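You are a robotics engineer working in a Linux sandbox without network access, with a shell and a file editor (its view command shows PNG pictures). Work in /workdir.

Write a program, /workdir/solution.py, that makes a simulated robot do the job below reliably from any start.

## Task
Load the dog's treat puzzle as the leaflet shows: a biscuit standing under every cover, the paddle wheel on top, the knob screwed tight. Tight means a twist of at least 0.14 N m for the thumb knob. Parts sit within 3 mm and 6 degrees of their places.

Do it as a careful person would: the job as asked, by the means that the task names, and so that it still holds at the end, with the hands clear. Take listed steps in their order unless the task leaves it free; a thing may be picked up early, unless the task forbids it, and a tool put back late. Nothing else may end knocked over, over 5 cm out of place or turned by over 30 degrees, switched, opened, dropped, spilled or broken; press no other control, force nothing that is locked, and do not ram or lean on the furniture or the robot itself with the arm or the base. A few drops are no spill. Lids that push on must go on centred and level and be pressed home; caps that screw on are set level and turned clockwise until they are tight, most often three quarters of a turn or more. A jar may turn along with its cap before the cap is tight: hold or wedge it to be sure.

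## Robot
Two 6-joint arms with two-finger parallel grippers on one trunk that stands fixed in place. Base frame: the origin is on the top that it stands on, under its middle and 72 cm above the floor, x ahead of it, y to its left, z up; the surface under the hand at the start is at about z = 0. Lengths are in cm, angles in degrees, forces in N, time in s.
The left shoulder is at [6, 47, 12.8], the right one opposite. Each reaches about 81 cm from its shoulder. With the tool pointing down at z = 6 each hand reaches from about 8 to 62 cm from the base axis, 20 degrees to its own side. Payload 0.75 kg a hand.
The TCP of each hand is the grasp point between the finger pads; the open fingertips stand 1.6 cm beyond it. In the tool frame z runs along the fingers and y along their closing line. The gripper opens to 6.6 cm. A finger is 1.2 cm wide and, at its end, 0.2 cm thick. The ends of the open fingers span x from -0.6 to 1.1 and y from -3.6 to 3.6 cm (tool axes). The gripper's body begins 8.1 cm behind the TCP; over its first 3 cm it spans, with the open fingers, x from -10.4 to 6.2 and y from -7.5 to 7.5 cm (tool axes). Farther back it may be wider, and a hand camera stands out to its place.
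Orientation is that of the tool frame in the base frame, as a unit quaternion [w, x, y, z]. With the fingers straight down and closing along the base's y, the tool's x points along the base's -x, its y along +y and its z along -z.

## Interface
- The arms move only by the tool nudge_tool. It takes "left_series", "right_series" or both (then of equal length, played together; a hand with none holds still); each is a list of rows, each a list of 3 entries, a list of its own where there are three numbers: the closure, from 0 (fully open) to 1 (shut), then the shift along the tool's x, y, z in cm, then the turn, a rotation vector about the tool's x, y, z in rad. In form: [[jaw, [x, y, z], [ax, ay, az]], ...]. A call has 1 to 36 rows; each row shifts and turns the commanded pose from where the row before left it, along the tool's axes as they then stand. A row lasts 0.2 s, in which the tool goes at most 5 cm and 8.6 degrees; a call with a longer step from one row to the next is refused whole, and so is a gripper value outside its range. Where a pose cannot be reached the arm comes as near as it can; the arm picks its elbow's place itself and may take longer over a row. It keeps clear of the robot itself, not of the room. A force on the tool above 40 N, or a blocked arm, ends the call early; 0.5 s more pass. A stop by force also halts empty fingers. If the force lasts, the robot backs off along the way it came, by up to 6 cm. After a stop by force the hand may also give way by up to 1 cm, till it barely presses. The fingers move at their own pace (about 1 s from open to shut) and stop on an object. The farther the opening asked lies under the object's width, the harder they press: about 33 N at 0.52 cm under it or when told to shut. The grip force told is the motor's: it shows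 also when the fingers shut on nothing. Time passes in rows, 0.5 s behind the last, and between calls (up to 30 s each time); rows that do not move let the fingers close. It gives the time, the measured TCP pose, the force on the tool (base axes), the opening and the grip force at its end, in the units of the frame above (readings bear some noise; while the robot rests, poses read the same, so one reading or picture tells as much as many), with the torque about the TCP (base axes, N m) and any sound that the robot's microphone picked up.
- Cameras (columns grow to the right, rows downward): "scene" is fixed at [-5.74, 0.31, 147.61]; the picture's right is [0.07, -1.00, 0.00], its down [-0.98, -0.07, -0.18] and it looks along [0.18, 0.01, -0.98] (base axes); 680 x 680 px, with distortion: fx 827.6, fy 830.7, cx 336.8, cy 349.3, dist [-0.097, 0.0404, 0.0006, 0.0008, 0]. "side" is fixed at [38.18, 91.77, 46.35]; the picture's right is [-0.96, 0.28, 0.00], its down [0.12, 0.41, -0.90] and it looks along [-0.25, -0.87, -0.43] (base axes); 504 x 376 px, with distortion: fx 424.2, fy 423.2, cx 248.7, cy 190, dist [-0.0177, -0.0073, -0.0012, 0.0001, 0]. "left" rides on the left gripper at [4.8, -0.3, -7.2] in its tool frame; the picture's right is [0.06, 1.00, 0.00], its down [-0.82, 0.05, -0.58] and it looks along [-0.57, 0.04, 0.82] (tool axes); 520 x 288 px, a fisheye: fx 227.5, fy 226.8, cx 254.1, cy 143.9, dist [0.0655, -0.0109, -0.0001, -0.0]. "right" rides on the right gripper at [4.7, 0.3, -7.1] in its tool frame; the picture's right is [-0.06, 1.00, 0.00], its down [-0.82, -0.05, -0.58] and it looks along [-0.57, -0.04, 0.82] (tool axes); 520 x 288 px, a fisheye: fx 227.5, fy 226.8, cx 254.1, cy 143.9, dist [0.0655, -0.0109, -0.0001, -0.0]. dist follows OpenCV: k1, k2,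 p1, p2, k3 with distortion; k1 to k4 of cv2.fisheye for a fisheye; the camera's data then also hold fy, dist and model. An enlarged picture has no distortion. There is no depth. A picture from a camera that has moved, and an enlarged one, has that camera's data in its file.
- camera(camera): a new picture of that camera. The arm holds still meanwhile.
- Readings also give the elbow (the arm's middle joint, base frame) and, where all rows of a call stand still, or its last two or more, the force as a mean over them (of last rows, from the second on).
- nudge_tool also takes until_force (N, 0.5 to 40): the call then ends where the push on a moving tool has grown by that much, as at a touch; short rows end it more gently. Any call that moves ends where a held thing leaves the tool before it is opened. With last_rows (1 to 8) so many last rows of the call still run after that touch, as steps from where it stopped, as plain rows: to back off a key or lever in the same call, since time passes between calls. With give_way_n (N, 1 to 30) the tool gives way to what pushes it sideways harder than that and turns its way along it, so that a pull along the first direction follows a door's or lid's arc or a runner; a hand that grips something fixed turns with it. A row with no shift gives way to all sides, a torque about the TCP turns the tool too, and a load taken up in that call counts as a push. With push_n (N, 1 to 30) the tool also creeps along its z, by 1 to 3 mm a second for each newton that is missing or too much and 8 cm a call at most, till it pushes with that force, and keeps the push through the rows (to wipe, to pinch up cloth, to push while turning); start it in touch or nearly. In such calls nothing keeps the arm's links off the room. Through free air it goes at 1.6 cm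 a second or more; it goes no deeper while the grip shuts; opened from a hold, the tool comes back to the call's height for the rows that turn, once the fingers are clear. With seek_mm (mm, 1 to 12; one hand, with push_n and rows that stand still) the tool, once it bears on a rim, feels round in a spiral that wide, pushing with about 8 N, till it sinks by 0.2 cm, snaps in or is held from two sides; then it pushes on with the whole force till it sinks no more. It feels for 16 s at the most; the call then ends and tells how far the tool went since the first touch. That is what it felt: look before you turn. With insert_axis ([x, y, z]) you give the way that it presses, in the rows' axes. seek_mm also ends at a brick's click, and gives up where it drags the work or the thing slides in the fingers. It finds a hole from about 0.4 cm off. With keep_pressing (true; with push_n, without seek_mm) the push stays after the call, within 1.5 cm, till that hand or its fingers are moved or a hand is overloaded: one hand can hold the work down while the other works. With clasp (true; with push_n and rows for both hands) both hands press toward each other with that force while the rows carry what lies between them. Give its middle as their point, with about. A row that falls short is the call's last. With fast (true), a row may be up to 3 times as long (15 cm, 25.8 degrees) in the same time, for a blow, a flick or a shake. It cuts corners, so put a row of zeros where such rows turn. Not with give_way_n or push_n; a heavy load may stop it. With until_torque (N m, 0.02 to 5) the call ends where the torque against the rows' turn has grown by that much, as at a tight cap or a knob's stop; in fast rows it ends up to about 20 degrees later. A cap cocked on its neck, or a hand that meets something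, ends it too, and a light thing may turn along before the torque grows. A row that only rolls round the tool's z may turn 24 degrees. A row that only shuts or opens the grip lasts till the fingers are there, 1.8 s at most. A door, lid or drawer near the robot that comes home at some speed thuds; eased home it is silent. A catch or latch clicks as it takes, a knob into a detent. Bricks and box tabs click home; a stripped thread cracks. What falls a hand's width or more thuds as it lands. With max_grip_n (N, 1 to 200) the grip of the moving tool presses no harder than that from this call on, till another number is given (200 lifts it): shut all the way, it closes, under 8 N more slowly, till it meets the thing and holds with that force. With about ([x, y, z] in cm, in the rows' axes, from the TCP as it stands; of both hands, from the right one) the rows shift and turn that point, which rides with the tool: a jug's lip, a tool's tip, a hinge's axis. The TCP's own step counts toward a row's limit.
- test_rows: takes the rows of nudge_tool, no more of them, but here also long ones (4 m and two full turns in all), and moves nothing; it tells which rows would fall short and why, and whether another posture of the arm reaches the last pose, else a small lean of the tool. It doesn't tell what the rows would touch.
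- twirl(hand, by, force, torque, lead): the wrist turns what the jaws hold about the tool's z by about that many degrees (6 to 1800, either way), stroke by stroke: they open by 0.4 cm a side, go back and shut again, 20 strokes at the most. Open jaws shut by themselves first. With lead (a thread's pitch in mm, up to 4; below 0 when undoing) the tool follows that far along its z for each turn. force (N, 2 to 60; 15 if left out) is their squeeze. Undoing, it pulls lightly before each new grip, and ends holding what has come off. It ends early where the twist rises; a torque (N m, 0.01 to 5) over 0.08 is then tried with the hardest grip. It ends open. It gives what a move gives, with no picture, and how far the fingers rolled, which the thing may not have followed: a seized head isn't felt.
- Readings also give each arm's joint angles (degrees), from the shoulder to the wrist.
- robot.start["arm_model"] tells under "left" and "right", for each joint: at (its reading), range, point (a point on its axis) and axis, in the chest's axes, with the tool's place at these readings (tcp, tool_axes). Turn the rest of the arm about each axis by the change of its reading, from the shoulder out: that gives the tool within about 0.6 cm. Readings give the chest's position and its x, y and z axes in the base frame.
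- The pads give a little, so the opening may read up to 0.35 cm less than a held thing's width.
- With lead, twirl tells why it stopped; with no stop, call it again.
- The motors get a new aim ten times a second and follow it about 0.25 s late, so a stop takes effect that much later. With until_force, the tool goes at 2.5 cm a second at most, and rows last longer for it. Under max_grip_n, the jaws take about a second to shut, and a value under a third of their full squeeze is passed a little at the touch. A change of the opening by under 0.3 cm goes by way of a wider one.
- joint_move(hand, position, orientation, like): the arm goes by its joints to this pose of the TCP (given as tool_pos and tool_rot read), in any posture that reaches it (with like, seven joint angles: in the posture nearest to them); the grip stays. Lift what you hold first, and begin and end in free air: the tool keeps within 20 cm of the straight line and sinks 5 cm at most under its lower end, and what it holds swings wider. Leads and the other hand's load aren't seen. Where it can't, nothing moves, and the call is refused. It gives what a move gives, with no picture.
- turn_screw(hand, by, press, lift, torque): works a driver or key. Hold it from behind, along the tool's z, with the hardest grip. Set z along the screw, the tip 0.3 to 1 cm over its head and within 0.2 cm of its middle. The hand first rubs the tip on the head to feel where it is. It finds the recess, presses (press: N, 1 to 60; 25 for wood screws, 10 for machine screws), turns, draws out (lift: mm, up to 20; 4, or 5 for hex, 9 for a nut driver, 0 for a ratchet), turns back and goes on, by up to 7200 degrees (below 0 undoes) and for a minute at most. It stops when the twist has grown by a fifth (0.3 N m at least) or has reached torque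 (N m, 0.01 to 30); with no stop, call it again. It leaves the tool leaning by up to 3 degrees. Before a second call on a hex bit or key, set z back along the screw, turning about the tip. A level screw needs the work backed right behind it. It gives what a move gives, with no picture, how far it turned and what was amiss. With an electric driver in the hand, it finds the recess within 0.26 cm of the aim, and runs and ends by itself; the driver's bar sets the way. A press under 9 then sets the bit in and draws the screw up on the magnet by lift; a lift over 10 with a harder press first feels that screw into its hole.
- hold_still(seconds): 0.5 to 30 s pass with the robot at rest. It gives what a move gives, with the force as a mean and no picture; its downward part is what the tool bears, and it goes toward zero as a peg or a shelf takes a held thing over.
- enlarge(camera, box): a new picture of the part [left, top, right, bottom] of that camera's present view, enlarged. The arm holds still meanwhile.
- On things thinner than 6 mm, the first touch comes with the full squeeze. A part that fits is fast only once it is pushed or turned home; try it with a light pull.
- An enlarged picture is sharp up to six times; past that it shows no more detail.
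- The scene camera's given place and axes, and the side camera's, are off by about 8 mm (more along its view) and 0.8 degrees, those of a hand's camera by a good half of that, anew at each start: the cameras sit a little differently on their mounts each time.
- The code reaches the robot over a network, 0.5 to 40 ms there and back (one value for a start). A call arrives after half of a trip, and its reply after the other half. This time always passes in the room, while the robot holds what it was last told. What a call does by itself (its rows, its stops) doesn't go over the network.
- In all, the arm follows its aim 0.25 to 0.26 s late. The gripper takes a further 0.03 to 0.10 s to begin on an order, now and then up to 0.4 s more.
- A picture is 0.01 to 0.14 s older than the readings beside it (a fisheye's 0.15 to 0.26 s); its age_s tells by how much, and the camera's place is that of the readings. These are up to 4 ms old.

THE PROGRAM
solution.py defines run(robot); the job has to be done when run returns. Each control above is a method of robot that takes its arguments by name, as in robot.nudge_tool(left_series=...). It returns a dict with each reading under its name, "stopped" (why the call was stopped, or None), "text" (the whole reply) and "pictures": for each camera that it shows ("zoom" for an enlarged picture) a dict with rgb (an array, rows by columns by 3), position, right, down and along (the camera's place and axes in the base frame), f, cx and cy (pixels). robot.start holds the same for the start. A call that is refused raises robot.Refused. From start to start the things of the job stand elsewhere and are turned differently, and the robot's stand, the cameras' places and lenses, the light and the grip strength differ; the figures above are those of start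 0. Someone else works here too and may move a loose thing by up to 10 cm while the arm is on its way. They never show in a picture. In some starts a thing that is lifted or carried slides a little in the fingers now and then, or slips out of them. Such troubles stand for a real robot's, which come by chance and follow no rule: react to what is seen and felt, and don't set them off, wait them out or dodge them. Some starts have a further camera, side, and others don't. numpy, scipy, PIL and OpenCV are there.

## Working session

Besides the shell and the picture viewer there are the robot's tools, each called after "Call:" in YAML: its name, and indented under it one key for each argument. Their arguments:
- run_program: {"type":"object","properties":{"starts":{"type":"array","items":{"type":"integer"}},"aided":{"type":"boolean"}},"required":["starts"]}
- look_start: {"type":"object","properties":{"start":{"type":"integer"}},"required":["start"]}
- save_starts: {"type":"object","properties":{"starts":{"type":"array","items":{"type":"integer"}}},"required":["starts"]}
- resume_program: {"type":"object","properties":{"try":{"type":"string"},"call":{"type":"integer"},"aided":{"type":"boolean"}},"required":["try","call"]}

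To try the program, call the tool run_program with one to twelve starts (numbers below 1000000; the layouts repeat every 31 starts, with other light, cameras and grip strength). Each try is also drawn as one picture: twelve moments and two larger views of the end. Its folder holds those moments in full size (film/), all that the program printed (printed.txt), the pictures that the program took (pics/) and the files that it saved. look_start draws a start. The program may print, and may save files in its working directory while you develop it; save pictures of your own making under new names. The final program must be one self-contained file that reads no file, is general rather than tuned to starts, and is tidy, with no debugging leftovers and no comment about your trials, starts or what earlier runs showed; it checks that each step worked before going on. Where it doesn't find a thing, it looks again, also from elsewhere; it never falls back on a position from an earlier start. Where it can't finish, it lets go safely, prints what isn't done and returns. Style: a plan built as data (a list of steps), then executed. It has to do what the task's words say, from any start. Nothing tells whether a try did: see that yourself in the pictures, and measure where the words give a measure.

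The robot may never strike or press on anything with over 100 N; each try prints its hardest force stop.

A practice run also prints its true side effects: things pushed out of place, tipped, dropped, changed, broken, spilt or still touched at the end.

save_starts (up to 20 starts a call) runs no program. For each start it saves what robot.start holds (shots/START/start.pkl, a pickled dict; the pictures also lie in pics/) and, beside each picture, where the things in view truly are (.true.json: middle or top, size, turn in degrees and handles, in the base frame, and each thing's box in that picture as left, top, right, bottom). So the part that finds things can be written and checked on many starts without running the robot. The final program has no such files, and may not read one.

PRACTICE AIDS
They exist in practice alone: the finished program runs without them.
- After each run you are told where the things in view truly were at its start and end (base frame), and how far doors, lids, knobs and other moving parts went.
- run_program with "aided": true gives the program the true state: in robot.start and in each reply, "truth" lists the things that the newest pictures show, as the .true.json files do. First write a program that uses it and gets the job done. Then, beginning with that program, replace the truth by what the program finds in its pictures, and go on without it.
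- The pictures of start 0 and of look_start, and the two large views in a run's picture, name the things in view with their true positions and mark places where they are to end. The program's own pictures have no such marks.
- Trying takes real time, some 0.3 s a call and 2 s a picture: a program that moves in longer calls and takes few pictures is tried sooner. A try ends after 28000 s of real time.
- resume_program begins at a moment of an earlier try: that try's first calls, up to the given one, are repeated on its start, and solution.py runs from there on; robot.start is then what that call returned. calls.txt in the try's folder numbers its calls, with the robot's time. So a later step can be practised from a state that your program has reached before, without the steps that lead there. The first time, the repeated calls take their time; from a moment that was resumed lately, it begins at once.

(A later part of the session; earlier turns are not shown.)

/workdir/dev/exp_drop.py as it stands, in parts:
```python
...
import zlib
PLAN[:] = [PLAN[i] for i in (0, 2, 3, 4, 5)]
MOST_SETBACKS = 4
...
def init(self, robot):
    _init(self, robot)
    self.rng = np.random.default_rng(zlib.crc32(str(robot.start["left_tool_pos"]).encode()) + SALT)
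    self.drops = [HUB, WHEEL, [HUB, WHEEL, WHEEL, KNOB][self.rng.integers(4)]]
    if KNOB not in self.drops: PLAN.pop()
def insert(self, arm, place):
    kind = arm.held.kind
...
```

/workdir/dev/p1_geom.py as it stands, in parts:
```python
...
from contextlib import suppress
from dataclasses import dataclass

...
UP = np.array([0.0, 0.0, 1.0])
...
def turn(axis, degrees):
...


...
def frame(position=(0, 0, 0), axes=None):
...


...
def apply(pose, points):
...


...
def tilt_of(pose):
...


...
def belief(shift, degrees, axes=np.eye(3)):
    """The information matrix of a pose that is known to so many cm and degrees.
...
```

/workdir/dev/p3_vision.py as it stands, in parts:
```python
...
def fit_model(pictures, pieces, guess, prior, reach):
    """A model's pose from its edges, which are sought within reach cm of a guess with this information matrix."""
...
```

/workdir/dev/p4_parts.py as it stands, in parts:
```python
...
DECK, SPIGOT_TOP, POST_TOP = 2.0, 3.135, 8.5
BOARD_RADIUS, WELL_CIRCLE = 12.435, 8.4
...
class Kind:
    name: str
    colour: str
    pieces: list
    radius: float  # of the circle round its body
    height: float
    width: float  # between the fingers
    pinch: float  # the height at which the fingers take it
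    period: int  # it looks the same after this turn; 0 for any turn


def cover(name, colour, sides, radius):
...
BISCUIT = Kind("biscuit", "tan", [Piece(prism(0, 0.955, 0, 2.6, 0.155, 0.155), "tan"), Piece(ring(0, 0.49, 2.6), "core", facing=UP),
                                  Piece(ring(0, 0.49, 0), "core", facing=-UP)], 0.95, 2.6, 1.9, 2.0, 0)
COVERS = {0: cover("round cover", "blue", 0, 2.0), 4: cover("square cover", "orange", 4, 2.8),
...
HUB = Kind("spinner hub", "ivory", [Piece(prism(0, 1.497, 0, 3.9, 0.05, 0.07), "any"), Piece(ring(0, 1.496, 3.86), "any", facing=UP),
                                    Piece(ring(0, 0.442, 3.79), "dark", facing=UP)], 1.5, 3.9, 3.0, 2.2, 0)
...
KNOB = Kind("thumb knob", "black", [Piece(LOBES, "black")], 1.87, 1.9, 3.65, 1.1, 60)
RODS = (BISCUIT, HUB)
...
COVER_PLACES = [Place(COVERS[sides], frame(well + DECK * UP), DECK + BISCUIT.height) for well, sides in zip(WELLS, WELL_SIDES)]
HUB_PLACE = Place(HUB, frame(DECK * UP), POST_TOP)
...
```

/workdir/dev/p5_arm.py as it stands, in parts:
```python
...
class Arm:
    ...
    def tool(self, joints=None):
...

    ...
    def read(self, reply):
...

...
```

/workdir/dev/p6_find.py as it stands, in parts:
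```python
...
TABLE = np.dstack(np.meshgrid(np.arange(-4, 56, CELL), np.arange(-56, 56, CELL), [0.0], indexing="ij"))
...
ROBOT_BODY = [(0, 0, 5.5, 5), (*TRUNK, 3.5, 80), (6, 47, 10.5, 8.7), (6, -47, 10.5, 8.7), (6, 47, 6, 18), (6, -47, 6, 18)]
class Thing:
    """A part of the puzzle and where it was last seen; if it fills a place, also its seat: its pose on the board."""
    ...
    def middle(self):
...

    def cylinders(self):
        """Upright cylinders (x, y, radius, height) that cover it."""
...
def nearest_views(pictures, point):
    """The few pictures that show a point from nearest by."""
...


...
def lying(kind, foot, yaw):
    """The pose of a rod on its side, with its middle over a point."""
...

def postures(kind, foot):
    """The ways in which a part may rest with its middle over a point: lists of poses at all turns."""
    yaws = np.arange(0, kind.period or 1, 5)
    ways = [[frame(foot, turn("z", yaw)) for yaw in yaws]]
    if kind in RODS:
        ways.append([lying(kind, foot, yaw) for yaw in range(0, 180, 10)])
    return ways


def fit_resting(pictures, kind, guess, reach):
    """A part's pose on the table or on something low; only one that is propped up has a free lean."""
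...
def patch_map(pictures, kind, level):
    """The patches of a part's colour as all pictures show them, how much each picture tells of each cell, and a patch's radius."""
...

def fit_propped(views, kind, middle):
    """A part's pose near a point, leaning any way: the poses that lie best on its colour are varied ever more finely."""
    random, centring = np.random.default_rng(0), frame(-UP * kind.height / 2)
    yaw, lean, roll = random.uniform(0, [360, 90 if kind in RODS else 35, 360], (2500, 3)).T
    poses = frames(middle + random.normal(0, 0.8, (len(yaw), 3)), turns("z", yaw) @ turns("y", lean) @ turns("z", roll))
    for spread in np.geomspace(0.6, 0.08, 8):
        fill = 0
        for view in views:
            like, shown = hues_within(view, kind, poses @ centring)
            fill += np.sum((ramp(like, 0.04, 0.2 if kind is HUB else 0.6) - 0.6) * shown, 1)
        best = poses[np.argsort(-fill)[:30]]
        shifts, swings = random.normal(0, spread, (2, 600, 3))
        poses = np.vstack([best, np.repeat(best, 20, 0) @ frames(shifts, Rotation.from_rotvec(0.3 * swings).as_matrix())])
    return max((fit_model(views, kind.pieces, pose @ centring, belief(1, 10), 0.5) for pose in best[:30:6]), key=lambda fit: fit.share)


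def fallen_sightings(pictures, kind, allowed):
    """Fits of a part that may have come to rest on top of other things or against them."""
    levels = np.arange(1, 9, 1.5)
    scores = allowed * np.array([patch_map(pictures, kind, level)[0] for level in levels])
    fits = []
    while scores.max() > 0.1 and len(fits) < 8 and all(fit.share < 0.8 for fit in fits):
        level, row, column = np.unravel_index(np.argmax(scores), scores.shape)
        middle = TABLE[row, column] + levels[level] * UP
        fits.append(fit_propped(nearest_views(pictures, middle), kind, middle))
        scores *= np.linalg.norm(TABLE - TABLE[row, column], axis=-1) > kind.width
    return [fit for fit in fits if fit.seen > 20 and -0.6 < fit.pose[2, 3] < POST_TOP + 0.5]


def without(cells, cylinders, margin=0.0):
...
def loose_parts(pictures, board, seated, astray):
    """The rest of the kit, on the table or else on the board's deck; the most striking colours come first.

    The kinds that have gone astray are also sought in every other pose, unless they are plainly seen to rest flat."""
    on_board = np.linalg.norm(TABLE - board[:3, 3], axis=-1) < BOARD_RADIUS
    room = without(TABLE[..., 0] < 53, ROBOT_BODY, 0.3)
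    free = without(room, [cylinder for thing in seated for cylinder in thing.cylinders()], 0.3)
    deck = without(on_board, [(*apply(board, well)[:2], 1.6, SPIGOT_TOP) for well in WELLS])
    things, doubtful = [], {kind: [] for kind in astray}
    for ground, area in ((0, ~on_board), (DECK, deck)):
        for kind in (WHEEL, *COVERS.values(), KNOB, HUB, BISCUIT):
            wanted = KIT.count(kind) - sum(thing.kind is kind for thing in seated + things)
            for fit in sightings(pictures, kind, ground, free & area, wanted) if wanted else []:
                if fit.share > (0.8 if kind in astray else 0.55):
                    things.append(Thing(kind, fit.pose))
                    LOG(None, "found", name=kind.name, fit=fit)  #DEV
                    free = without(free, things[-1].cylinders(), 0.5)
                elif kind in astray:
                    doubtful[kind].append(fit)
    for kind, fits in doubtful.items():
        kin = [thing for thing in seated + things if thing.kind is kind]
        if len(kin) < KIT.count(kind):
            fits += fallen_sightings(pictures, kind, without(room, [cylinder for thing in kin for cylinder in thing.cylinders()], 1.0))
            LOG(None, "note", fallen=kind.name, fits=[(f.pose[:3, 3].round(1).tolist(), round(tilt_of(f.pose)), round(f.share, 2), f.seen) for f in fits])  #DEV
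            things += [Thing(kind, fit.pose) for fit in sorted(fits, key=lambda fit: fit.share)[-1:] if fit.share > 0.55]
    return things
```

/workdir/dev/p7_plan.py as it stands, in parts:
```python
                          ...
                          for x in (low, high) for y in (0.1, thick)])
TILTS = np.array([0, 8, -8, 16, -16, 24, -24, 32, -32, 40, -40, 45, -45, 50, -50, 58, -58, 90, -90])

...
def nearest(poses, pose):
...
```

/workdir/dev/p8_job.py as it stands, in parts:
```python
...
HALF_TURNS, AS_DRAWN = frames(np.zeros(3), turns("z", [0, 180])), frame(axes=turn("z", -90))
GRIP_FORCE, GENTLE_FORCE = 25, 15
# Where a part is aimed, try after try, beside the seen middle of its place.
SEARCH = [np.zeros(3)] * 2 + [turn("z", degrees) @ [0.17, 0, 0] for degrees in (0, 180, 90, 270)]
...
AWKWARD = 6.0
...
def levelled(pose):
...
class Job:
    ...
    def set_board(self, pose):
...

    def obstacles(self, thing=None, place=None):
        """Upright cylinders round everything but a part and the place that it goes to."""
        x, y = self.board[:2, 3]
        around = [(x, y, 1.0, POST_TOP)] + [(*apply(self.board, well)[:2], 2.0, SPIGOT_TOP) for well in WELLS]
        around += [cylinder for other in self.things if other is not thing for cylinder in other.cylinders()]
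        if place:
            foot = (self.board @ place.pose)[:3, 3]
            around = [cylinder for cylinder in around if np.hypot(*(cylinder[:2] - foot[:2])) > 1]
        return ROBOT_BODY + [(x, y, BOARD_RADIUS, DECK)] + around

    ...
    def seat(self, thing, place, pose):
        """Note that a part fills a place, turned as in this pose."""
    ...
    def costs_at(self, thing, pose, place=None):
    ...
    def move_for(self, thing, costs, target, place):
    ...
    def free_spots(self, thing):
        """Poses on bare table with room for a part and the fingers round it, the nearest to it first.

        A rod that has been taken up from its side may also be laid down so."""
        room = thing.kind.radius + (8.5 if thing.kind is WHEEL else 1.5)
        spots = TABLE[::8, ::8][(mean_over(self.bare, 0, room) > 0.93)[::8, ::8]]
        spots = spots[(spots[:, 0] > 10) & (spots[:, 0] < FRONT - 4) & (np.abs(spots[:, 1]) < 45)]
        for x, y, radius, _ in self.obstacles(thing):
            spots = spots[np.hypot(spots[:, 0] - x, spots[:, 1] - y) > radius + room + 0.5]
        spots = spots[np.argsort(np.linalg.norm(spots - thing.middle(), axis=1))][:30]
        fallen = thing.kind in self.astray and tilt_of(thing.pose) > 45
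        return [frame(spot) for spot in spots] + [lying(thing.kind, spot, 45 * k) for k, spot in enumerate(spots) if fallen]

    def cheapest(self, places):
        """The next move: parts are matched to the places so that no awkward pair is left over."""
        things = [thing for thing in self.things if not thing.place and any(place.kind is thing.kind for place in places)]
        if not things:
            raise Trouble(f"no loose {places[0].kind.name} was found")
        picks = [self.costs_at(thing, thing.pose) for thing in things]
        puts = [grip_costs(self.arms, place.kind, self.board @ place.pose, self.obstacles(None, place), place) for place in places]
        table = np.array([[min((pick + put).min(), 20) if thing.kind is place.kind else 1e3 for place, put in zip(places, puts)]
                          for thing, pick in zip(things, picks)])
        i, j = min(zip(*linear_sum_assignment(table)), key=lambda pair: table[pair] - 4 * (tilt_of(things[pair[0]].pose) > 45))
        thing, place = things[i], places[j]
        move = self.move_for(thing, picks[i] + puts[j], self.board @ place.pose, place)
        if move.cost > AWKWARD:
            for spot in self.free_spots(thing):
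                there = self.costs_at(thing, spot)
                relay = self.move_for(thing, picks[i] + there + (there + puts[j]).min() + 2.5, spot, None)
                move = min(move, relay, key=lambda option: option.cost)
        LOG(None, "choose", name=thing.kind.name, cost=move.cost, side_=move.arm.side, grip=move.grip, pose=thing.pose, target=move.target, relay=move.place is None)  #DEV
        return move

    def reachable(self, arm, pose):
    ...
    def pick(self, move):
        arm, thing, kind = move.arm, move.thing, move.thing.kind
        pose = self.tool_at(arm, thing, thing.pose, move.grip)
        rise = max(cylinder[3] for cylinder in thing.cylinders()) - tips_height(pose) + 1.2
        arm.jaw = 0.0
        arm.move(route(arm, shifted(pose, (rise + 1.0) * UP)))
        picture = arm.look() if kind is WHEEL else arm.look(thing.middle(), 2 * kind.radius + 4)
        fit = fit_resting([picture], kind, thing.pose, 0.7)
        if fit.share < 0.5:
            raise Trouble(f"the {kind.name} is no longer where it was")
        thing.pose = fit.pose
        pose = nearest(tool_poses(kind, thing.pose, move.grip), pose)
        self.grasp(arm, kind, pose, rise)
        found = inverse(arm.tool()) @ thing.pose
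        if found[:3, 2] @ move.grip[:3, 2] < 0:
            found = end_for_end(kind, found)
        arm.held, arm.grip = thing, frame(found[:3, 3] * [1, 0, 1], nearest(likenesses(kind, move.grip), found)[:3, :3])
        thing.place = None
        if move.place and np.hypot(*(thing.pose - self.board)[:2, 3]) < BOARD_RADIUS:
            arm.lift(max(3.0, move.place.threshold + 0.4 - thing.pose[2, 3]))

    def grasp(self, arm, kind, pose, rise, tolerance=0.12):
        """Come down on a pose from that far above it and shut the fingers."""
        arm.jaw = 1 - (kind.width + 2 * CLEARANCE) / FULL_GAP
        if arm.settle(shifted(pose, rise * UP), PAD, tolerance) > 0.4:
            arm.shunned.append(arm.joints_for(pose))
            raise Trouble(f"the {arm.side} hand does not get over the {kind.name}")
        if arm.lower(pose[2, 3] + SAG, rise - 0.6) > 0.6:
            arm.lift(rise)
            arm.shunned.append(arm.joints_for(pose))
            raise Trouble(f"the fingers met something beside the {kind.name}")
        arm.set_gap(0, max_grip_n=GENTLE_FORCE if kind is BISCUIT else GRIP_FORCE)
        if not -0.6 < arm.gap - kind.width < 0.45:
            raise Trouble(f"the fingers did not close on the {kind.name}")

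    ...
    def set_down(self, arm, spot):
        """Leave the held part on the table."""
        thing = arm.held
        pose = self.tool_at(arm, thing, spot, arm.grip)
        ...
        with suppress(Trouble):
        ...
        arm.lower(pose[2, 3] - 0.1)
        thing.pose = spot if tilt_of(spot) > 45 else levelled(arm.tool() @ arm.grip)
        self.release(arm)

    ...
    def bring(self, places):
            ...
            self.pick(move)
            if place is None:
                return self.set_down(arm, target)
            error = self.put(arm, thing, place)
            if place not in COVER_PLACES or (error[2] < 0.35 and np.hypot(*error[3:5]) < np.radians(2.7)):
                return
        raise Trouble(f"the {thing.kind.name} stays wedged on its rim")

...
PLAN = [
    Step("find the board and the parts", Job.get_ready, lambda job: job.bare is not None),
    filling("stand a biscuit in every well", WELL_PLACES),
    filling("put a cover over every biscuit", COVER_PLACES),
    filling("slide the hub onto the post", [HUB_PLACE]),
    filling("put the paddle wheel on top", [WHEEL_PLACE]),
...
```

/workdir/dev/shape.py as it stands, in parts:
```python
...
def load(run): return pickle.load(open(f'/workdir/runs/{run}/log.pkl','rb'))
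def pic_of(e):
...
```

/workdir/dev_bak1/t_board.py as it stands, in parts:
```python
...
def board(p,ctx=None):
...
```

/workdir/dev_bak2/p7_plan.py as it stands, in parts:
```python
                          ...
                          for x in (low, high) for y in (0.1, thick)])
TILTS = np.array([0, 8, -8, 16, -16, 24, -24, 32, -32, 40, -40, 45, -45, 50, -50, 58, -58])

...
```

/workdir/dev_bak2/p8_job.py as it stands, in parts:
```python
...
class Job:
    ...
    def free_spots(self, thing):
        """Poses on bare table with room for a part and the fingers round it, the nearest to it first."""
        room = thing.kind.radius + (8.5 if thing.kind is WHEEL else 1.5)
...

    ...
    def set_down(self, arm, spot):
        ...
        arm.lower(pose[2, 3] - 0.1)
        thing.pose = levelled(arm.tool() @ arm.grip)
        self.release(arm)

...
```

```bash
cd /workdir/dev; export OMP_NUM_THREADS=1 OPENBLAS_NUM_THREADS=1; sed -n 1,70p p5_arm.py; cat p0_dev.py; cat > v2.py <<'E'
from shape import *
for s in (600,608,609):
    L=load('028_start%d'%s)
    print(s,[ (i,e['tag']) for i,e in enumerate(L) if e['tag'] in('calibrated','trouble')][:12])
    e=[e for e in L if e.get('truth')][-1]; print([ (t.get('name'),t.get('middle') or t.get('top')) for t in e['truth']][:30])
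    break
E
timeout 100 python v2.py | cut -c1-1500
```

```text
# ---------------------------------------------------------------- one arm with its gripper and camera

FULL_GAP = 6.6
# Joint offsets (degrees), shift of the base (cm), shift (cm) and lean (degrees) of the tool.
ERROR_MEAN = np.array([0, 0, 0, 0, 0, 0, 0, 0, -0.2, 0, 0, 0, 0, 0])
ERROR_SPREAD = np.array([2, 2, 2, 2, 2, 2, 0.6, 0.4, 0.4, 0.12, 0.12, 0.12, 0.4, 0.4])
# A retreat by so many degrees takes each joint through the play that its friction leaves.
RUN_UP = np.array([1.1, 3.4, 2.4, 1.3, 1.3, 1.3])
SHORT = "out of reach"


class Trouble(Exception):
    """A step did not go as planned."""


def camera_pose(raw):
    axes = np.array([raw["right"], raw["down"], raw["along"]], float).T
    return frame(raw["position"], Rotation.from_matrix(axes).as_matrix())


class Arm:
    """Poses are true ones; joint angles are those that the motors read."""

    def __init__(self, robot, side):
        start = robot.start
        self.robot, self.side = robot, side
        self.sign = 1 if side == "left" else -1
        self.shoulder = frame(np.add(start["chest position"], start["arm_model"][side]["point"][1]))
        self.adjust(ERROR_MEAN)
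        self.read(start)
        self.aim = self.joints
        self.lead = np.zeros((2, 6))
        self.jaw = 0.0
        self.still = True
        self.held = self.grip = None
        self.shunned = []
        self.wood = WOOD
        self.given_mount = self.mount = inverse(self.shoulder @ chain(self.joints)) @ camera_pose(start["pictures"][side])
        self.lens = Picture(start["pictures"][side])

    def adjust(self, errors):
        self.errors = errors
        self.base = shifted(self.shoulder, errors[6:9])
        self.flange = frame(errors[9:12], spin(np.radians([errors[12], errors[13], 0])))

    def tool(self, joints=None):
        return self.base @ chain((self.joints if joints is None else joints) + self.errors[:6]) @ self.flange

    def joints_for(self, poses, **options):
        return unchain(inverse(self.base) @ poses @ inverse(self.flange), **options) - self.errors[:6]

    def read(self, reply):
        w, x, y, z = reply[self.side + "_tool_rot"]
        pose = frame(reply[self.side + "_tool_pos"], Rotation.from_quat([x, y, z, w]).as_matrix())
        self.joints = unchain(inverse(self.shoulder) @ pose)
        self.gap = reply[self.side + "_finger_gap"]
        self.reply = reply

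    def rows(self, path):
        poses = chain(np.vstack([self.aim, path]))
        steps = [twist_to(here, there) for here, there in zip(poses, poses[1:])]
        return [[self.jaw, step[:3].tolist(), step[3:].tolist()] for step in steps]

    def paced(self, waypoints, pace):
        """Joint angles along the waypoints, one for each row, with about pace cm between them."""
        corners = np.vstack([self.aim, waypoints])
        fine = np.vstack([np.linspace(a, b, 12, endpoint=False) for a, b in zip(corners, corners[1:])] + [corners[-1]])
        poses = chain(fine)
import pickle  #DEV
RECORD = []  #DEV
def LOG(arm, tag, **data):  #DEV
    if tag == "fit":  #DEV
        if not getattr(LOG, "fits", False): return  #DEV
        data["pictures"] = [getattr(p, "index", None) for p in data["pictures"]]  #DEV
    if tag == "look":  #DEV
        p = data["picture"]; p.index = len(RECORD); raw = dict(data.pop("raw")); raw["rgb"] = cv2.imencode(".png", raw["rgb"])[1]  #DEV
        data = dict(raw=raw, truth=data["truth"], camera=p.camera, pjoints=p.joints, wood=p.wood, mount=arm.mount, errors=arm.errors)  #DEV
    if "pieces" in data: data["pieces"] = [tuple(q) for q in data["pieces"]]  #DEV
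    if "fit" in data: data["fit"] = tuple(data["fit"])  #DEV
    if arm is not None: data.update(side=arm.side, joints=arm.joints, tool=arm.tool(), gap=arm.gap, reply={k: v for k, v in arm.reply.items() if k != "pictures"})  #DEV
    RECORD.append(dict(tag=tag, **data))  #DEV
def SAVE():  #DEV
    pickle.dump(RECORD, open("log.pkl", "wb"))  #DEV
600 [(91, 'calibrated'), (397, 'trouble'), (520, 'trouble'), (669, 'trouble'), (818, 'trouble'), (967, 'trouble')]
[('treat puzzle board', None), ('dog biscuit', None), ('round cover', None), ('dog biscuit', None), ('square cover', None), ('dog biscuit', None), ('hexagonal cover', None), ('dog biscuit', None), ('round cover', None), ('dog biscuit', None), ('square cover', None), ('dog biscuit', None), ('hexagonal cover', None), ('spinner hub', None), ('paddle wheel', None), ('thumb knob', None)]
```

```bash
cd /workdir/dev; export OMP_NUM_THREADS=1 OPENBLAS_NUM_THREADS=1; cp -r /workdir/dev /workdir/dev_bak3 2>/dev/null; ls ../shots | head -50 | tr '\n' ' '; python - <<'E'
import re
def sub(f,a,b):
    s=open(f).read(); assert s.count(a)==1,(f,a,s.count(a)); open(f,'w').write(s.replace(a,b))
# detection
sub('p6_find.py','''def fit_propped(views, kind, middle):
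    """A part's pose near a point, leaning any way: the poses that lie best on its colour are varied ever more finely."""''','''def propped_poses(views, kind, middle):
    """A few poses near a point, leaning any way: those that lie best on a part's colour are varied ever more finely."""''')
sub('p6_find.py','''    return max((fit_model(views, kind.pieces, pose @ centring, belief(1, 10), 0.5) for pose in best[:30:6]), key=lambda fit: fit.share)
''','''    return best[::6] @ centring
''')
sub('p6_find.py','''def fallen_sightings(pictures, kind, allowed):
    """Fits of a part that may have come to rest on top of other things or against them."""''','''def fallen_sightings(pictures, kind, allowed, on_board):
    """Fits of a part that may have come to rest on its side, on top of other things or against them."""''')
sub('p6_find.py','''        fits.append(fit_propped(nearest_views(pictures, middle), kind, middle))
''','''        views = nearest_views(pictures, middle)
        tries = [fit_model(views, kind.pieces, pose, belief(1, 10), 0.5) for pose in propped_poses(views, kind, middle)]
        if kind in RODS:
            foot = TABLE[row, column] + DECK * on_board[row, column] * UP
            tries += [fit_resting(views, kind, lying(kind, foot, yaw), 1.3) for yaw in range(0, 180, 15)]
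        fits.append(max(tries, key=lambda fit: fit.share))
''')
sub('p6_find.py','''            fits += fallen_sightings(pictures, kind, without(room, [cylinder for thing in kin for cylinder in thing.cylinders()], 1.0))
''','''            elsewhere = without(room, [cylinder for thing in kin for cylinder in thing.cylinders()], 1.0)
            fits += fallen_sightings(pictures, kind, elsewhere, on_board)
''')
sub('p6_find.py','''[-1:] if fit.share > 0.55]''','''[-1:] if fit.share > 0.7]''')
E
cat > v2.py <<'E'
from shape import *
import time
for run,a,b in (('028_start600',520,668),('028_start600',670,813),('028_start600',820,966),('028_start606',407,553),('028_start606',555,698),('028_start606',700,841),('028_start606',845,990)):
    L=load(run); P=[pic_of(e) for e in L[a:b] if e['tag']=='look']; board=[e for e in L if e['tag']=='calibrated'][0]['board']
    on=np.linalg.norm(TABLE - board[:3, 3], axis=-1) < BOARD_RADIUS; room = without(TABLE[..., 0] < 53, ROBOT_BODY, 0.3); t=time.time()
    fits=fallen_sightings(P,HUB,room,on)
    print(run,[(apply(f.pose,UP*1.95).round(1).tolist(),round(tilt_of(f.pose)),round(f.share,2)) for f in fits],round(time.time()-t,1))
E
timeout 400 python v2.py | cut -c1-330
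```

```text
0 1 10 11 12 13 14 15 16 17 18 19 2 22 26 3 4 5 500 506 518 6 7 8 9 028_start600 [([36.5, -1.9, 3.4], 90, 0.91)] 11.4
028_start600 [([36.5, -1.9, 3.4], 90, 0.97)] 11.1
028_start600 [([36.5, -1.9, 3.4], 90, 0.93)] 10.5
028_start606 [([4.6, 1.2, 3.1], 75, 0.28), ([45.1, 37.5, 1.4], 90, 0.21), ([3.5, -1.9, 1.7], 54, 0.29), ([48.6, 14.4, 1.3], 90, 0.31), ([48.4, 38.6, 1.4], 90, 0.36), ([3.6, -1.2, 1.5], 72, 0.29), ([46.0, -0.9, 5.0], 45, 0.25), ([45.4, 18.8, 1.4], 90, 0.27)] 33.8
028_start606 [([48.4, 38.8, 1.4], 90, 0.47), ([53.2, 22.2, 1.5], 90, 0.29), ([44.7, 37.6, 1.5], 90, 0.18), ([49.8, 24.7, 4.0], 16, 0.3), ([51.4, -37.3, 1.5], 90, 0.36), ([49.2, -45.5, 1.5], 90, 0.31)] 24.2
028_start606 [([48.6, 39.0, 1.0], 34, 0.31), ([48.4, 38.7, 1.4], 90, 0.47), ([4.1, 0.1, 7.9], 124, 0.58), ([45.0, 4.9, 1.5], 90, 0.81)] 19.2
028_start606 [([4.6, 1.2, 3.2], 90, 0.39), ([45.1, 36.3, 1.5], 90, 0.23), ([3.1, -2.1, 1.3], 57, 0.3), ([48.6, 13.4, 1.4], 90, 0.32), ([48.4, 38.5, 1.5], 90, 0.38), ([3.9, -1.0, 2.0], 53, 0.22), ([46.2, -0.9, 5.0], 47, 0.23), ([51.5, -37.4, 1.4], 90, 0.32)] 31.7
```

```bash
cd /workdir/dev; export OMP_NUM_THREADS=1 OPENBLAS_NUM_THREADS=1; python - <<'E'
def sub(f,a,b):
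    s=open(f).read(); assert s.count(a)==1,(f,a,s.count(a)); open(f,'w').write(s.replace(a,b))
sub('p6_find.py','''def fallen_sightings(pictures, kind, allowed, on_board):
    """Fits of a part that may have come to rest on its side, on top of other things or against them."""
    levels = np.arange(1, 9, 1.5)
    scores = allowed * np.array([patch_map(pictures, kind, level)[0] for level in levels])
''','''def fallen_sightings(pictures, kind, allowed, board):
    """Fits of a part that may have come to rest on its side, on top of other things or against them, most likely near the board."""
    levels, distance = np.arange(1, 9, 1.5), np.linalg.norm(TABLE - board[:3, 3], axis=-1)
    scores = allowed * np.array([patch_map(pictures, kind, level)[0] for level in levels]) / (1 + (distance / 30) ** 2)
''')
sub('p6_find.py','DECK * on_board[row, column] * UP','DECK * (distance[row, column] < BOARD_RADIUS) * UP')
sub('p6_find.py','fallen_sightings(pictures, kind, elsewhere, on_board)','fallen_sightings(pictures, kind, elsewhere, board)')
sub('p6_find.py','''def postures(kind, foot):''','''def recumbent(rod):
    """A lying rod as two upright parts: one that is taken by its ends, and one that is taken by its sides."""
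    kind, parts = rod.kind, []
    for yaw, width in ((0, kind.height), (90, kind.width)):
        inner = lying(kind, np.zeros(3), yaw)
        pieces = [piece._replace(corners=apply(inner, piece.corners), facing=None if piece.facing is None else inner[:3, :3] @ piece.facing)
                  for piece in kind.pieces]
        heading = np.degrees(np.arctan2(rod.pose[1, 2], rod.pose[0, 2])) - yaw
        shape = replace(kind, pieces=pieces, height=kind.width, width=width, pinch=kind.width / 2 + 0.3, period=180)
        parts.append(Thing(shape, frame(rod.middle() - UP * kind.width / 2, turn("z", heading))))
    return parts


def postures(kind, foot):''')
sub('p1_geom.py','from dataclasses import dataclass','from dataclasses import dataclass, replace')
sub('p7_plan.py',', 58, -58, 90, -90])',', 58, -58])')
sub('p8_job.py','''        """Poses on bare table with room for a part and the fingers round it, the nearest to it first.

        A rod that has been taken up from its side may also be laid down so."""''','''        """Poses on bare table with room for a part and the fingers round it, the nearest to it first."""''')
sub('p8_job.py','''        spots = spots[np.argsort(np.linalg.norm(spots - thing.middle(), axis=1))][:30]
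        fallen = thing.kind in self.astray and tilt_of(thing.pose) > 45
        return [frame(spot) for spot in spots] + [lying(thing.kind, spot, 45 * k) for k, spot in enumerate(spots) if fallen]
''','''        return [frame(spot) for spot in spots[np.argsort(np.linalg.norm(spots - thing.middle(), axis=1))][:30]]
''')
sub('p8_job.py','thing.pose = spot if tilt_of(spot) > 45 else levelled(arm.tool() @ arm.grip)','thing.pose = levelled(arm.tool() @ arm.grip)')
E
cat > v3.py <<'E'
from shape import *
class R: start=pickle.load(open('/workdir/shots/0/start.pkl','rb'))
for run,mid,yaw in (('028_start600',[36.5,-1.9,2],106),('028_start606',[45,4.9,0],150),('028_start608',[32.67,1.87,2],21),('028_start609',[34.47,-6.78,2],-2)):
    L=load(run); board=[e for e in L if e['tag']=='calibrated'][0]['board']
    job=Job(R); job.set_board(nearest(board @ HALF_TURNS, AS_DRAWN))
    for pl in COVER_PLACES:
        t=Thing(pl.kind,job.board@pl.pose); job.things.append(t); job.seat(t,pl,t.pose)
    hub=Thing(HUB,lying(HUB,mid,yaw))
    print(run,board[:2,3],'gaps',np.sort([np.hypot(*(t.pose[:2,3]-mid[:2])) for t in job.things])[:3])
    print(TILTS); print(job.costs_at(hub,hub.pose).round(0))
    for p in recumbent(hub): print(p.kind.width, job.costs_at(p,p.pose).round(0).min(0))
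E
timeout 100 python v3.py; timeout 300 python v2.py 2>&1 | head -0; sed -i 's/fallen_sightings(P,HUB,room,on)/fallen_sightings(P,HUB,room,board)/; s/((.028_start600.,520,668),(.028_start600.,670,813),(.028_start600.,820,966),/(/' v2.py; timeout 300 python v2.py | cut -c1-300
```

```text
028_start600 [31.863 -2.906] gaps [4.129 5.856 8.708]
[  0   8  -8  16 -16  24 -24  32 -32  40 -40  45 -45  50 -50  58 -58]
[[200. 200. 200. 200. 200. 200. 200.  97.  83.  62.  57.  49.  45.  38.  37.  35.  35.]
 [200. 200. 200. 200. 200. 200. 200.  35.  20.  18.  13.  15.  11.  13.   9.   9.   8.]]
3.9 [ 6.  6.  6.  6.  5.  5.  5.  5.  6.  6. 10. 10. 15. 12. 22. 17. 48.]
3.0 [15. 15. 15. 15. 14. 14. 11. 11.  9. 11. 13. 12. 15. 13. 17. 19. 31.]
028_start606 [27.219 -3.817] gaps [11.517 16.174 18.269]
[  0   8  -8  16 -16  24 -24  32 -32  40 -40  45 -45  50 -50  58 -58]
[[200. 200. 200. 200. 200. 200. 200.  60.  16.  20.   9.   7.   5.   3.   3.   2.   2.]
 [200. 200. 200. 200. 200. 200. 200. 200. 200. 200. 200. 200. 200. 200. 200. 200. 200.]]
3.9 [ 8.  7.  8. 13. 14.  4.  6.  3. 10.  4. 18.  6. 32. 36. 44. 45. 83.]
3.0 [ 9. 11.  4.  5.  1.  2.  1.  1.  1.  3.  3.  4.  5.  8. 18. 15. 53.]
028_start608 [32.18  -2.906] gaps [3.656 6.815 7.78 ]
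[  0   8  -8  16 -16  24 -24  32 -32  40 -40  45 -45  50 -50  58 -58]
[[200. 200. 200. 200. 200. 200. 200.  61.  49.  45.  41.  38.  35.  31.  35.  29.  33.]
 [200. 200. 200. 200. 200. 200. 200.  62.  53.  48.  42.  39.  36.  31.  35.  30.  33.]]
3.9 [ 0.  0.  0.  0.  0.  0.  1.  1.  2.  5.  7. 17. 22. 27. 29. 17. 22.]
3.0 [27. 30. 31. 34. 31. 33. 25. 28. 24. 28. 26. 32. 30. 35. 40. 45. 57.]
028_start609 [32.414 -2.237] gaps [4.36  5.242 9.325]
[  0   8  -8  16 -16  24 -24  32 -32  40 -40  45 -45  50 -50  58 -58]
[[200. 200. 200. 200. 200. 200. 200.  65.  72.  46.  58.  39.  49.  36.  36.  27.  25.]
 [200. 200. 200. 200. 200. 200. 200.  65.  72.  47.  59.  24.  11.  19.   8.  10.   4.]]
3.9 [18. 19. 18. 18. 19. 15. 18. 15. 18. 15. 21. 19. 28. 25. 38. 39. 56.]
3.0 [10. 10.  7.  8.  5.  6.  4.  4.  7.  6. 16.  9. 21. 12. 50. 73. 70.]
028_start606 [([4.6, 1.2, 3.1], 75, 0.28), ([46.0, -0.9, 5.0], 45, 0.25), ([3.5, -1.9, 1.7], 54, 0.29), ([3.6, -1.2, 1.5], 72, 0.29), ([45.0, 4.9, 1.5], 90, 0.87)] 24.4
028_start606 [([45.9, 2.3, 3.5], 91, 0.34), ([45.1, 4.9, 1.4], 90, 0.73), ([4.1, -0.2, 8.0], 55, 0.5), ([24.2, 14.0, 1.1], 90, 0.3), ([48.8, 9.4, 1.1], 83, 0.41), ([53.2, 22.2, 1.5], 90, 0.29), ([45.1, 17.9, 1.5], 90, 0.33)] 26.3
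028_start606 [([45.0, 4.9, 1.5], 90, 0.8)] 10.3
028_start606 [([4.6, 1.2, 3.2], 90, 0.39), ([3.1, -2.1, 1.3], 57, 0.3), ([46.2, -0.9, 5.0], 47, 0.23), ([45.0, 4.9, 1.5], 90, 0.83)] 17.8
```

```bash
cd /workdir; md5sum solution.py dev/final_v1.txt; diff <(cat dev_bak3/p[1-9]_*.py) <(cat dev/p[1-9]_*.py) | head -120
```

```text
ad697f0581ae88ee9e78708a7e2f6fcd  solution.py
ad697f0581ae88ee9e78708a7e2f6fcd  dev/final_v1.txt
8c8
< from dataclasses import dataclass
---
> from dataclasses import dataclass, replace
784a785,797
> def recumbent(rod):
>     """A lying rod as two upright parts: one that is taken by its ends, and one that is taken by its sides."""
>     kind, parts = rod.kind, []
>     for yaw, width in ((0, kind.height), (90, kind.width)):
>         inner = lying(kind, np.zeros(3), yaw)
>         pieces = [piece._replace(corners=apply(inner, piece.corners), facing=None if piece.facing is None else inner[:3, :3] @ piece.facing)
>                   for piece in kind.pieces]
>         heading = np.degrees(np.arctan2(rod.pose[1, 2], rod.pose[0, 2])) - yaw
>         shape = replace(kind, pieces=pieces, height=kind.width, width=width, pinch=kind.width / 2 + 0.3, period=180)
>         parts.append(Thing(shape, frame(rod.middle() - UP * kind.width / 2, turn("z", heading))))
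>     return parts
> 
> 
856,857c869,870
< def fit_propped(views, kind, middle):
<     """A part's pose near a point, leaning any way: the poses that lie best on its colour are varied ever more finely."""
---
> def propped_poses(views, kind, middle):
>     """A few poses near a point, leaning any way: those that lie best on a part's colour are varied ever more finely."""
869c882
<     return max((fit_model(views, kind.pieces, pose @ centring, belief(1, 10), 0.5) for pose in best[:30:6]), key=lambda fit: fit.share)
---
>     return best[::6] @ centring
872,875c885,888
< def fallen_sightings(pictures, kind, allowed):
<     """Fits of a part that may have come to rest on top of other things or against them."""
<     levels = np.arange(1, 9, 1.5)
<     scores = allowed * np.array([patch_map(pictures, kind, level)[0] for level in levels])
---
> def fallen_sightings(pictures, kind, allowed, board):
>     """Fits of a part that may have come to rest on its side, on top of other things or against them, most likely near the board."""
>     levels, distance = np.arange(1, 9, 1.5), np.linalg.norm(TABLE - board[:3, 3], axis=-1)
>     scores = allowed * np.array([patch_map(pictures, kind, level)[0] for level in levels]) / (1 + (distance / 30) ** 2)
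880c893,898
<         fits.append(fit_propped(nearest_views(pictures, middle), kind, middle))
---
>         views = nearest_views(pictures, middle)
>         tries = [fit_model(views, kind.pieces, pose, belief(1, 10), 0.5) for pose in propped_poses(views, kind, middle)]
>         if kind in RODS:
>             foot = TABLE[row, column] + DECK * (distance[row, column] < BOARD_RADIUS) * UP
>             tries += [fit_resting(views, kind, lying(kind, foot, yaw), 1.3) for yaw in range(0, 180, 15)]
>         fits.append(max(tries, key=lambda fit: fit.share))
913c931,932
<             fits += fallen_sightings(pictures, kind, without(room, [cylinder for thing in kin for cylinder in thing.cylinders()], 1.0))
---
>             elsewhere = without(room, [cylinder for thing in kin for cylinder in thing.cylinders()], 1.0)
>             fits += fallen_sightings(pictures, kind, elsewhere, board)
915c934
<             things += [Thing(kind, fit.pose) for fit in sorted(fits, key=lambda fit: fit.share)[-1:] if fit.share > 0.55]
---
>             things += [Thing(kind, fit.pose) for fit in sorted(fits, key=lambda fit: fit.share)[-1:] if fit.share > 0.7]
933c952
< TILTS = np.array([0, 8, -8, 16, -16, 24, -24, 32, -32, 40, -40, 45, -45, 50, -50, 58, -58, 90, -90])
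---
> TILTS = np.array([0, 8, -8, 16, -16, 24, -24, 32, -32, 40, -40, 45, -45, 50, -50, 58, -58])
1283,1285c1302
<         """Poses on bare table with room for a part and the fingers round it, the nearest to it first.
< 
<         A rod that has been taken up from its side may also be laid down so."""
---
>         """Poses on bare table with room for a part and the fingers round it, the nearest to it first."""
1291,1293c1308
<         spots = spots[np.argsort(np.linalg.norm(spots - thing.middle(), axis=1))][:30]
<         fallen = thing.kind in self.astray and tilt_of(thing.pose) > 45
<         return [frame(spot) for spot in spots] + [lying(thing.kind, spot, 45 * k) for k, spot in enumerate(spots) if fallen]
---
>         return [frame(spot) for spot in spots[np.argsort(np.linalg.norm(spots - thing.middle(), axis=1))][:30]]
1457c1472
<         thing.pose = spot if tilt_of(spot) > 45 else levelled(arm.tool() @ arm.grip)
---
>         thing.pose = levelled(arm.tool() @ arm.grip)
```

```bash
cd /workdir/dev; export OMP_NUM_THREADS=1 OPENBLAS_NUM_THREADS=1; python - <<'E'
def sub(f,a,b):
    s=open(f).read(); assert s.count(a)==1,(f,a,s.count(a)); open(f,'w').write(s.replace(a,b))
sub('p4_parts.py','''    period: int  # it looks the same after this turn; 0 for any turn
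''','''    period: int  # it looks the same after this turn; 0 for any turn
    squeeze: float = 25  # of the fingers, in N
''')
sub('p4_parts.py','0.95, 2.6, 1.9, 2.0, 0)','0.95, 2.6, 1.9, 2.0, 0, squeeze=15)')
sub('p8_job.py','GRIP_FORCE, GENTLE_FORCE = 25, 15\n','')
sub('p8_job.py','max_grip_n=GENTLE_FORCE if kind is BISCUIT else GRIP_FORCE','max_grip_n=kind.squeeze')
sub('p8_job.py','''        around += [cylinder for other in self.things if other is not thing for cylinder in other.cylinders()]
''','''        others = [other for other in self.things if thing is None or not np.allclose(other.middle(), thing.middle())]
        around += [cylinder for other in others for cylinder in other.cylinders()]
''')
sub('p8_job.py','''    def obstacles(self''','''    def on_board(self, thing):
        return np.hypot(*(thing.pose - self.board)[:2, 3]) < BOARD_RADIUS

    def obstacles(self''')
sub('p8_job.py','if move.place and np.hypot(*(thing.pose - self.board)[:2, 3]) < BOARD_RADIUS:','if move.place and self.on_board(thing):')
sub('p8_job.py','''    def cheapest(self, places):''','''    def liftings(self, thing):
        """Moves that lift a rod off the board just as it lies, and leave it to be stood up on the table."""
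        if thing.kind not in RODS or tilt_of(thing.pose) < 45 or not self.on_board(thing):
            return []
        return [self.move_for(part, self.costs_at(part, part.pose) + self.costs_at(part, spot) + AWKWARD, spot, None)
                for part in recumbent(thing) for spot in self.free_spots(part)[:10]]

    def cheapest(self, places):''')
sub('p8_job.py','''        move = self.move_for(thing, picks[i] + puts[j], self.board @ place.pose, place)
        if move.cost > AWKWARD:
            for spot in self.free_spots(thing):
                there = self.costs_at(thing, spot)
                relay = self.move_for(thing, picks[i] + there + (there + puts[j]).min() + 2.5, spot, None)
                move = min(move, relay, key=lambda option: option.cost)
        LOG(None, "choose", name=thing.kind.name, cost=move.cost, side_=move.arm.side, grip=move.grip, pose=thing.pose, target=move.target, relay=move.place is None)  #DEV
        return move
''','''        moves = [self.move_for(thing, picks[i] + puts[j], self.board @ place.pose, place)]
        if moves[0].cost > AWKWARD:
            for spot in self.free_spots(thing):
                there = self.costs_at(thing, spot)
                moves.append(self.move_for(thing, picks[i] + there + (there + puts[j]).min() + 2.5, spot, None))
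            moves += self.liftings(thing)
        move = min(moves, key=lambda option: option.cost)  #DEV
        LOG(None, "choose", name=thing.kind.name, cost=move.cost, side_=move.arm.side, grip=move.grip, pose=move.thing.pose, target=move.target, relay=move.place is None, width=move.thing.kind.width, period=move.thing.kind.period)  #DEV
        return min(moves, key=lambda move: move.cost)
''')
sub('p8_job.py','''            if place is None:
                return self.set_down(arm, target)
''','''            if place is None:
                # A rod that is moved as it lies may roll, so it is sought anew.
                self.upset = thing not in self.things
                return self.set_down(arm, target)
''')
s=open('exp_drop.py').read()
s=s.replace('(0, 2, 3, 4, 5)','(0, 2, 3)').replace('    if KNOB not in self.drops: PLAN.pop()\n','    self.drops = [HUB]\n')
open('exp_drop2.py','w').write(s)
E
cat >> v3.py <<'E'
    job.things.append(hub); job.bare=np.ones(TABLE.shape[:2],bool); m=job.cheapest([HUB_PLACE]); print('MOVE',round(m.cost,1),m.arm.side,m.thing.kind.width,m.thing.kind.period,m.target[:2,3],m.place is None)
E
timeout 120 python v3.py | grep MOVE
cd /workdir; cat > solution.py <<'E'
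import glob
SALT = 0
for _f in sorted(glob.glob("/workdir/dev/p[0-9]_*.py")) + ["/workdir/dev/exp_drop2.py"]:
    exec(compile(open(_f).read(), _f, "exec"))
E
```

```text
MOVE 11.3 left 3.9 180 [31.2 14.4] True
MOVE 8.2 left 3.0 0 [31.2 14.4] True
MOVE 6.0 left 3.9 180 [18.4  8. ] True
MOVE 10.6 right 3.0 180 [ 31.2 -20.8] True
```

Call:
run_program:
  starts: [600,606,608,609]
  aided: true

```text
start 600: the program ran to its end; ended at 568 s after 429 calls; force stops 0; side effects: none; picture: runs/029_start600/film.png
truly, at the start (base frame, cm): treat puzzle board middle [32.0, -2.7, 4.2], turned -90.0 degrees; dog biscuit middle [13.2, -7.3, 1.3], turned 106.0 degrees; round cover middle [24.2, -36.9, 1.8], turned 19.0 degrees; dog biscuit middle [30.8, 39.3, 1.3], turned -118.0 degrees; square cover middle [39.9, -37.6, 1.8], turned 112.0 degrees; dog biscuit middle [8.2, 0.4, 1.3], turned 60.0 degrees; hexagonal cover middle [19.1, -20.1, 1.8], turned -124.0 degrees; dog biscuit middle [47.4, 6.1, 1.3], turned 117.0 degrees; round cover middle [38.2, -27.0, 1.8], turned -65.0 degrees; dog biscuit middle [20.9, 33.8, 1.3], turned -130.0 degrees; square cover middle [33.1, -48.4, 1.8], turned 175.0 degrees; dog biscuit middle [14.7, 9.1, 1.3], turned 131.0 degrees; hexagonal cover middle [27.5, -20.5, 1.8], turned 112.0 degrees; spinner hub middle [47.8, -8.4, 2.0], turned -176.0 degrees; paddle wheel middle [42.5, 23.9, 0.8], turned 93.0 degrees; thumb knob middle [45.2, -26.0, 1.0], turned -116.0 degrees
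truly, at the end (base frame, cm): treat puzzle board middle [32.0, -2.7, 4.2], turned -90.0 degrees; dog biscuit middle [13.2, -7.3, 1.3], turned 106.0 degrees; round cover middle [32.0, 5.7, 3.8], turned -42.0 degrees; dog biscuit middle [30.8, 39.3, 1.3], turned -118.0 degrees; square cover middle [39.2, -7.0, 3.8], turned -90.0 degrees; dog biscuit middle [8.2, 0.4, 1.3], turned 60.0 degrees; hexagonal cover middle [24.7, -6.8, 3.8], turned -150.0 degrees; dog biscuit middle [47.4, 6.1, 1.3], turned 117.0 degrees; round cover middle [32.0, -11.1, 3.8], turned -66.0 degrees; dog biscuit middle [20.9, 33.8, 1.3], turned -130.0 degrees; square cover middle [24.8, 1.6, 3.8], turned 90.0 degrees; dog biscuit middle [14.7, 9.1, 1.3], turned 131.0 degrees; hexagonal cover middle [39.3, 1.6, 3.8], turned 151.0 degrees; spinner hub middle [32.0, -2.7, 4.0], turned -165.0 degrees; paddle wheel middle [42.5, 23.9, 0.8], turned 93.0 degrees; thumb knob middle [45.2, -26.0, 1.0], turned -116.0 degrees
DROP spinner hub from [ 6.5 -2.7 11.2]
Setback at 'slide the hub onto the post': dropped on purpose
The puzzle is loaded.

start 606: the program ran to its end; ended at 645 s after 473 calls; force stops 0; side effects: none; picture: runs/029_start606/film.png
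truly, at the start (base frame, cm): treat puzzle board middle [27.1, -4.0, 4.2], turned -87.0 degrees; dog biscuit middle [21.1, 35.3, 1.3], turned -78.0 degrees; round cover middle [36.1, -23.8, 1.8], turned -106.0 degrees; dog biscuit middle [27.8, 11.2, 0.9], turned 44.0 degrees; square cover middle [6.2, -18.6, 1.8], turned 130.0 degrees; dog biscuit middle [5.4, 7.7, 1.3], turned 133.0 degrees; hexagonal cover middle [29.8, -22.7, 1.8], turned -3.0 degrees; dog biscuit middle [2.5, 17.8, 1.3], turned -25.0 degrees; round cover middle [29.7, -51.6, 1.8], turned -50.0 degrees; dog biscuit middle [10.7, -0.6, 1.3], turned 81.0 degrees; square cover middle [23.5, -41.9, 1.8], turned 106.0 degrees; dog biscuit middle [16.5, 13.9, 2.0], turned -26.0 degrees; hexagonal cover middle [22.0, -23.9, 1.8], turned -89.0 degrees; spinner hub middle [43.9, 4.3, 2.0], turned 18.0 degrees; paddle wheel middle [37.6, 23.7, 0.8], turned 88.0 degrees; thumb knob middle [29.3, -32.6, 1.0], turned 108.0 degrees
truly, at the end (base frame, cm): treat puzzle board middle [27.1, -4.0, 4.2], turned -87.0 degrees; dog biscuit middle [21.1, 35.3, 1.3], turned -78.0 degrees; round cover middle [27.6, -12.4, 3.8], turned -72.0 degrees; dog biscuit middle [27.8, 11.2, 0.9], turned 44.0 degrees; square cover middle [19.7, -0.1, 3.8], turned 92.0 degrees; dog biscuit middle [5.4, 7.7, 1.3], turned 133.0 degrees; hexagonal cover middle [34.2, 0.6, 3.8], turned 34.0 degrees; dog biscuit middle [2.5, 17.8, 1.3], turned -25.0 degrees; round cover middle [26.7, 4.4, 3.8], turned 29.0 degrees; dog biscuit middle [10.7, -0.6, 1.3], turned 81.0 degrees; square cover middle [34.7, -7.8, 3.8], turned 93.0 degrees; dog biscuit middle [16.5, 13.9, 2.0], turned -26.0 degrees; hexagonal cover middle [20.1,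 -8.5, 3.8], turned -87.0 degrees; spinner hub middle [59.0, -3.9, 1.5], turned -37.0 degrees; paddle wheel middle [37.6, 23.7, 0.8], turned 88.0 degrees; thumb knob middle [29.3, -32.6, 1.0], turned 108.0 degrees
DROP spinner hub from [ 9.   4.1 10.5]
Setback at 'slide the hub onto the post': dropped on purpose
Setback at 'slide the hub onto the post': no loose spinner hub was found
Setback at 'slide the hub onto the post': no loose spinner hub was found
Setback at 'slide the hub onto the post': no loose spinner hub was found
Setback at 'slide the hub onto the post': no loose spinner hub was found
Not done: slide the hub onto the post

start 608: the program ran to its end; ended at 601 s after 443 calls; force stops 0; side effects: none; picture: runs/029_start608/film.png
truly, at the start (base frame, cm): treat puzzle board middle [32.0, -2.7, 4.2], turned -90.0 degrees; dog biscuit middle [28.9, 33.0, 2.0], turned -42.0 degrees; round cover middle [37.8, -19.7, 1.8], turned 120.0 degrees; dog biscuit middle [14.4, -7.8, 1.3], turned 113.0 degrees; square cover middle [35.5, -28.8, 1.8], turned -174.0 degrees; dog biscuit middle [27.9, 14.3, 0.9], turned -179.0 degrees; hexagonal cover middle [18.5, -21.4, 1.8], turned 84.0 degrees; dog biscuit middle [5.1, 16.1, 1.3], turned -97.0 degrees; round cover middle [25.4, -23.4, 1.8], turned -82.0 degrees; dog biscuit middle [16.3, 3.3, 1.3], turned -152.0 degrees; square cover middle [20.4, -36.0, 1.8], turned -127.0 degrees; dog biscuit middle [24.5, 24.4, 2.0], turned 8.0 degrees; hexagonal cover middle [42.0, -33.3, 1.8], turned 107.0 degrees; spinner hub middle [45.8, -24.5, 2.0], turned -60.0 degrees; paddle wheel middle [41.9, 23.3, 0.8], turned 90.0 degrees; thumb knob middle [39.2, -44.0, 1.0], turned -142.0 degrees
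truly, at the end (base frame, cm): treat puzzle board middle [32.0, -2.7, 4.2], turned -90.0 degrees; dog biscuit middle [28.9, 33.0, 2.0], turned -42.0 degrees; round cover middle [32.0, -11.1, 3.8], turned 135.0 degrees; dog biscuit middle [14.4, -7.8, 1.3], turned 113.0 degrees; square cover middle [39.3, -6.9, 3.8], turned -91.0 degrees; dog biscuit middle [27.9, 14.3, 0.9], turned -179.0 degrees; hexagonal cover middle [39.3, 1.6, 3.8], turned 150.0 degrees; dog biscuit middle [5.1, 16.1, 1.3], turned -97.0 degrees; round cover middle [32.0, 5.7, 3.8], turned -67.0 degrees; dog biscuit middle [16.3, 3.3, 1.3], turned -152.0 degrees; square cover middle [24.8, 1.6, 3.8], turned -90.0 degrees; dog biscuit middle [24.5, 24.4, 2.0], turned 8.0 degrees; hexagonal cover middle [24.7, -6.8, 3.8], turned 30.0 degrees; spinner hub middle [32.0, -2.7, 4.0], turned 149.0 degrees; paddle wheel middle [41.9, 23.3, 0.8], turned 90.0 degrees; thumb knob middle [39.2, -44.0, 1.0], turned -142.0 degrees
DROP spinner hub from [ 5.5 -4.7 11.4]
Setback at 'slide the hub onto the post': dropped on purpose
The puzzle is loaded.

start 609: the program ran to its end; ended at 435 s after 332 calls; force stops 0; side effects: none; picture: runs/029_start609/film.png
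truly, at the start (base frame, cm): treat puzzle board middle [32.0, -2.7, 4.2], turned -90.0 degrees; dog biscuit middle [16.9, 30.3, 1.3], turned 144.0 degrees; round cover middle [3.5, -21.7, 1.8], turned -45.0 degrees; dog biscuit middle [49.5, -1.3, 1.3], turned -25.0 degrees; square cover middle [28.9, -29.4, 1.8], turned -46.0 degrees; dog biscuit middle [9.5, 19.2, 1.3], turned -114.0 degrees; hexagonal cover middle [40.1, -41.5, 1.8], turned -141.0 degrees; dog biscuit middle [13.5, -3.0, 1.3], turned 34.0 degrees; round cover middle [12.3, -16.4, 1.8], turned -66.0 degrees; dog biscuit middle [4.3, 16.5, 1.3], turned -117.0 degrees; square cover middle [42.4, -26.3, 1.8], turned 162.0 degrees; dog biscuit middle [27.2, 26.3, 2.0], turned 3.0 degrees; hexagonal cover middle [29.0, -22.1, 1.8], turned -124.0 degrees; spinner hub middle [31.9, -46.3, 2.0], turned -42.0 degrees; paddle wheel middle [42.9, 22.7, 0.8], turned 91.0 degrees; thumb knob middle [49.1, -12.7, 1.0], turned -81.0 degrees
truly, at the end (base frame, cm): 
DROP spinner hub from [ 5.  -5.1 12.5]
Setback at 'slide the hub onto the post': dropped on purpose
The puzzle is loaded.
```

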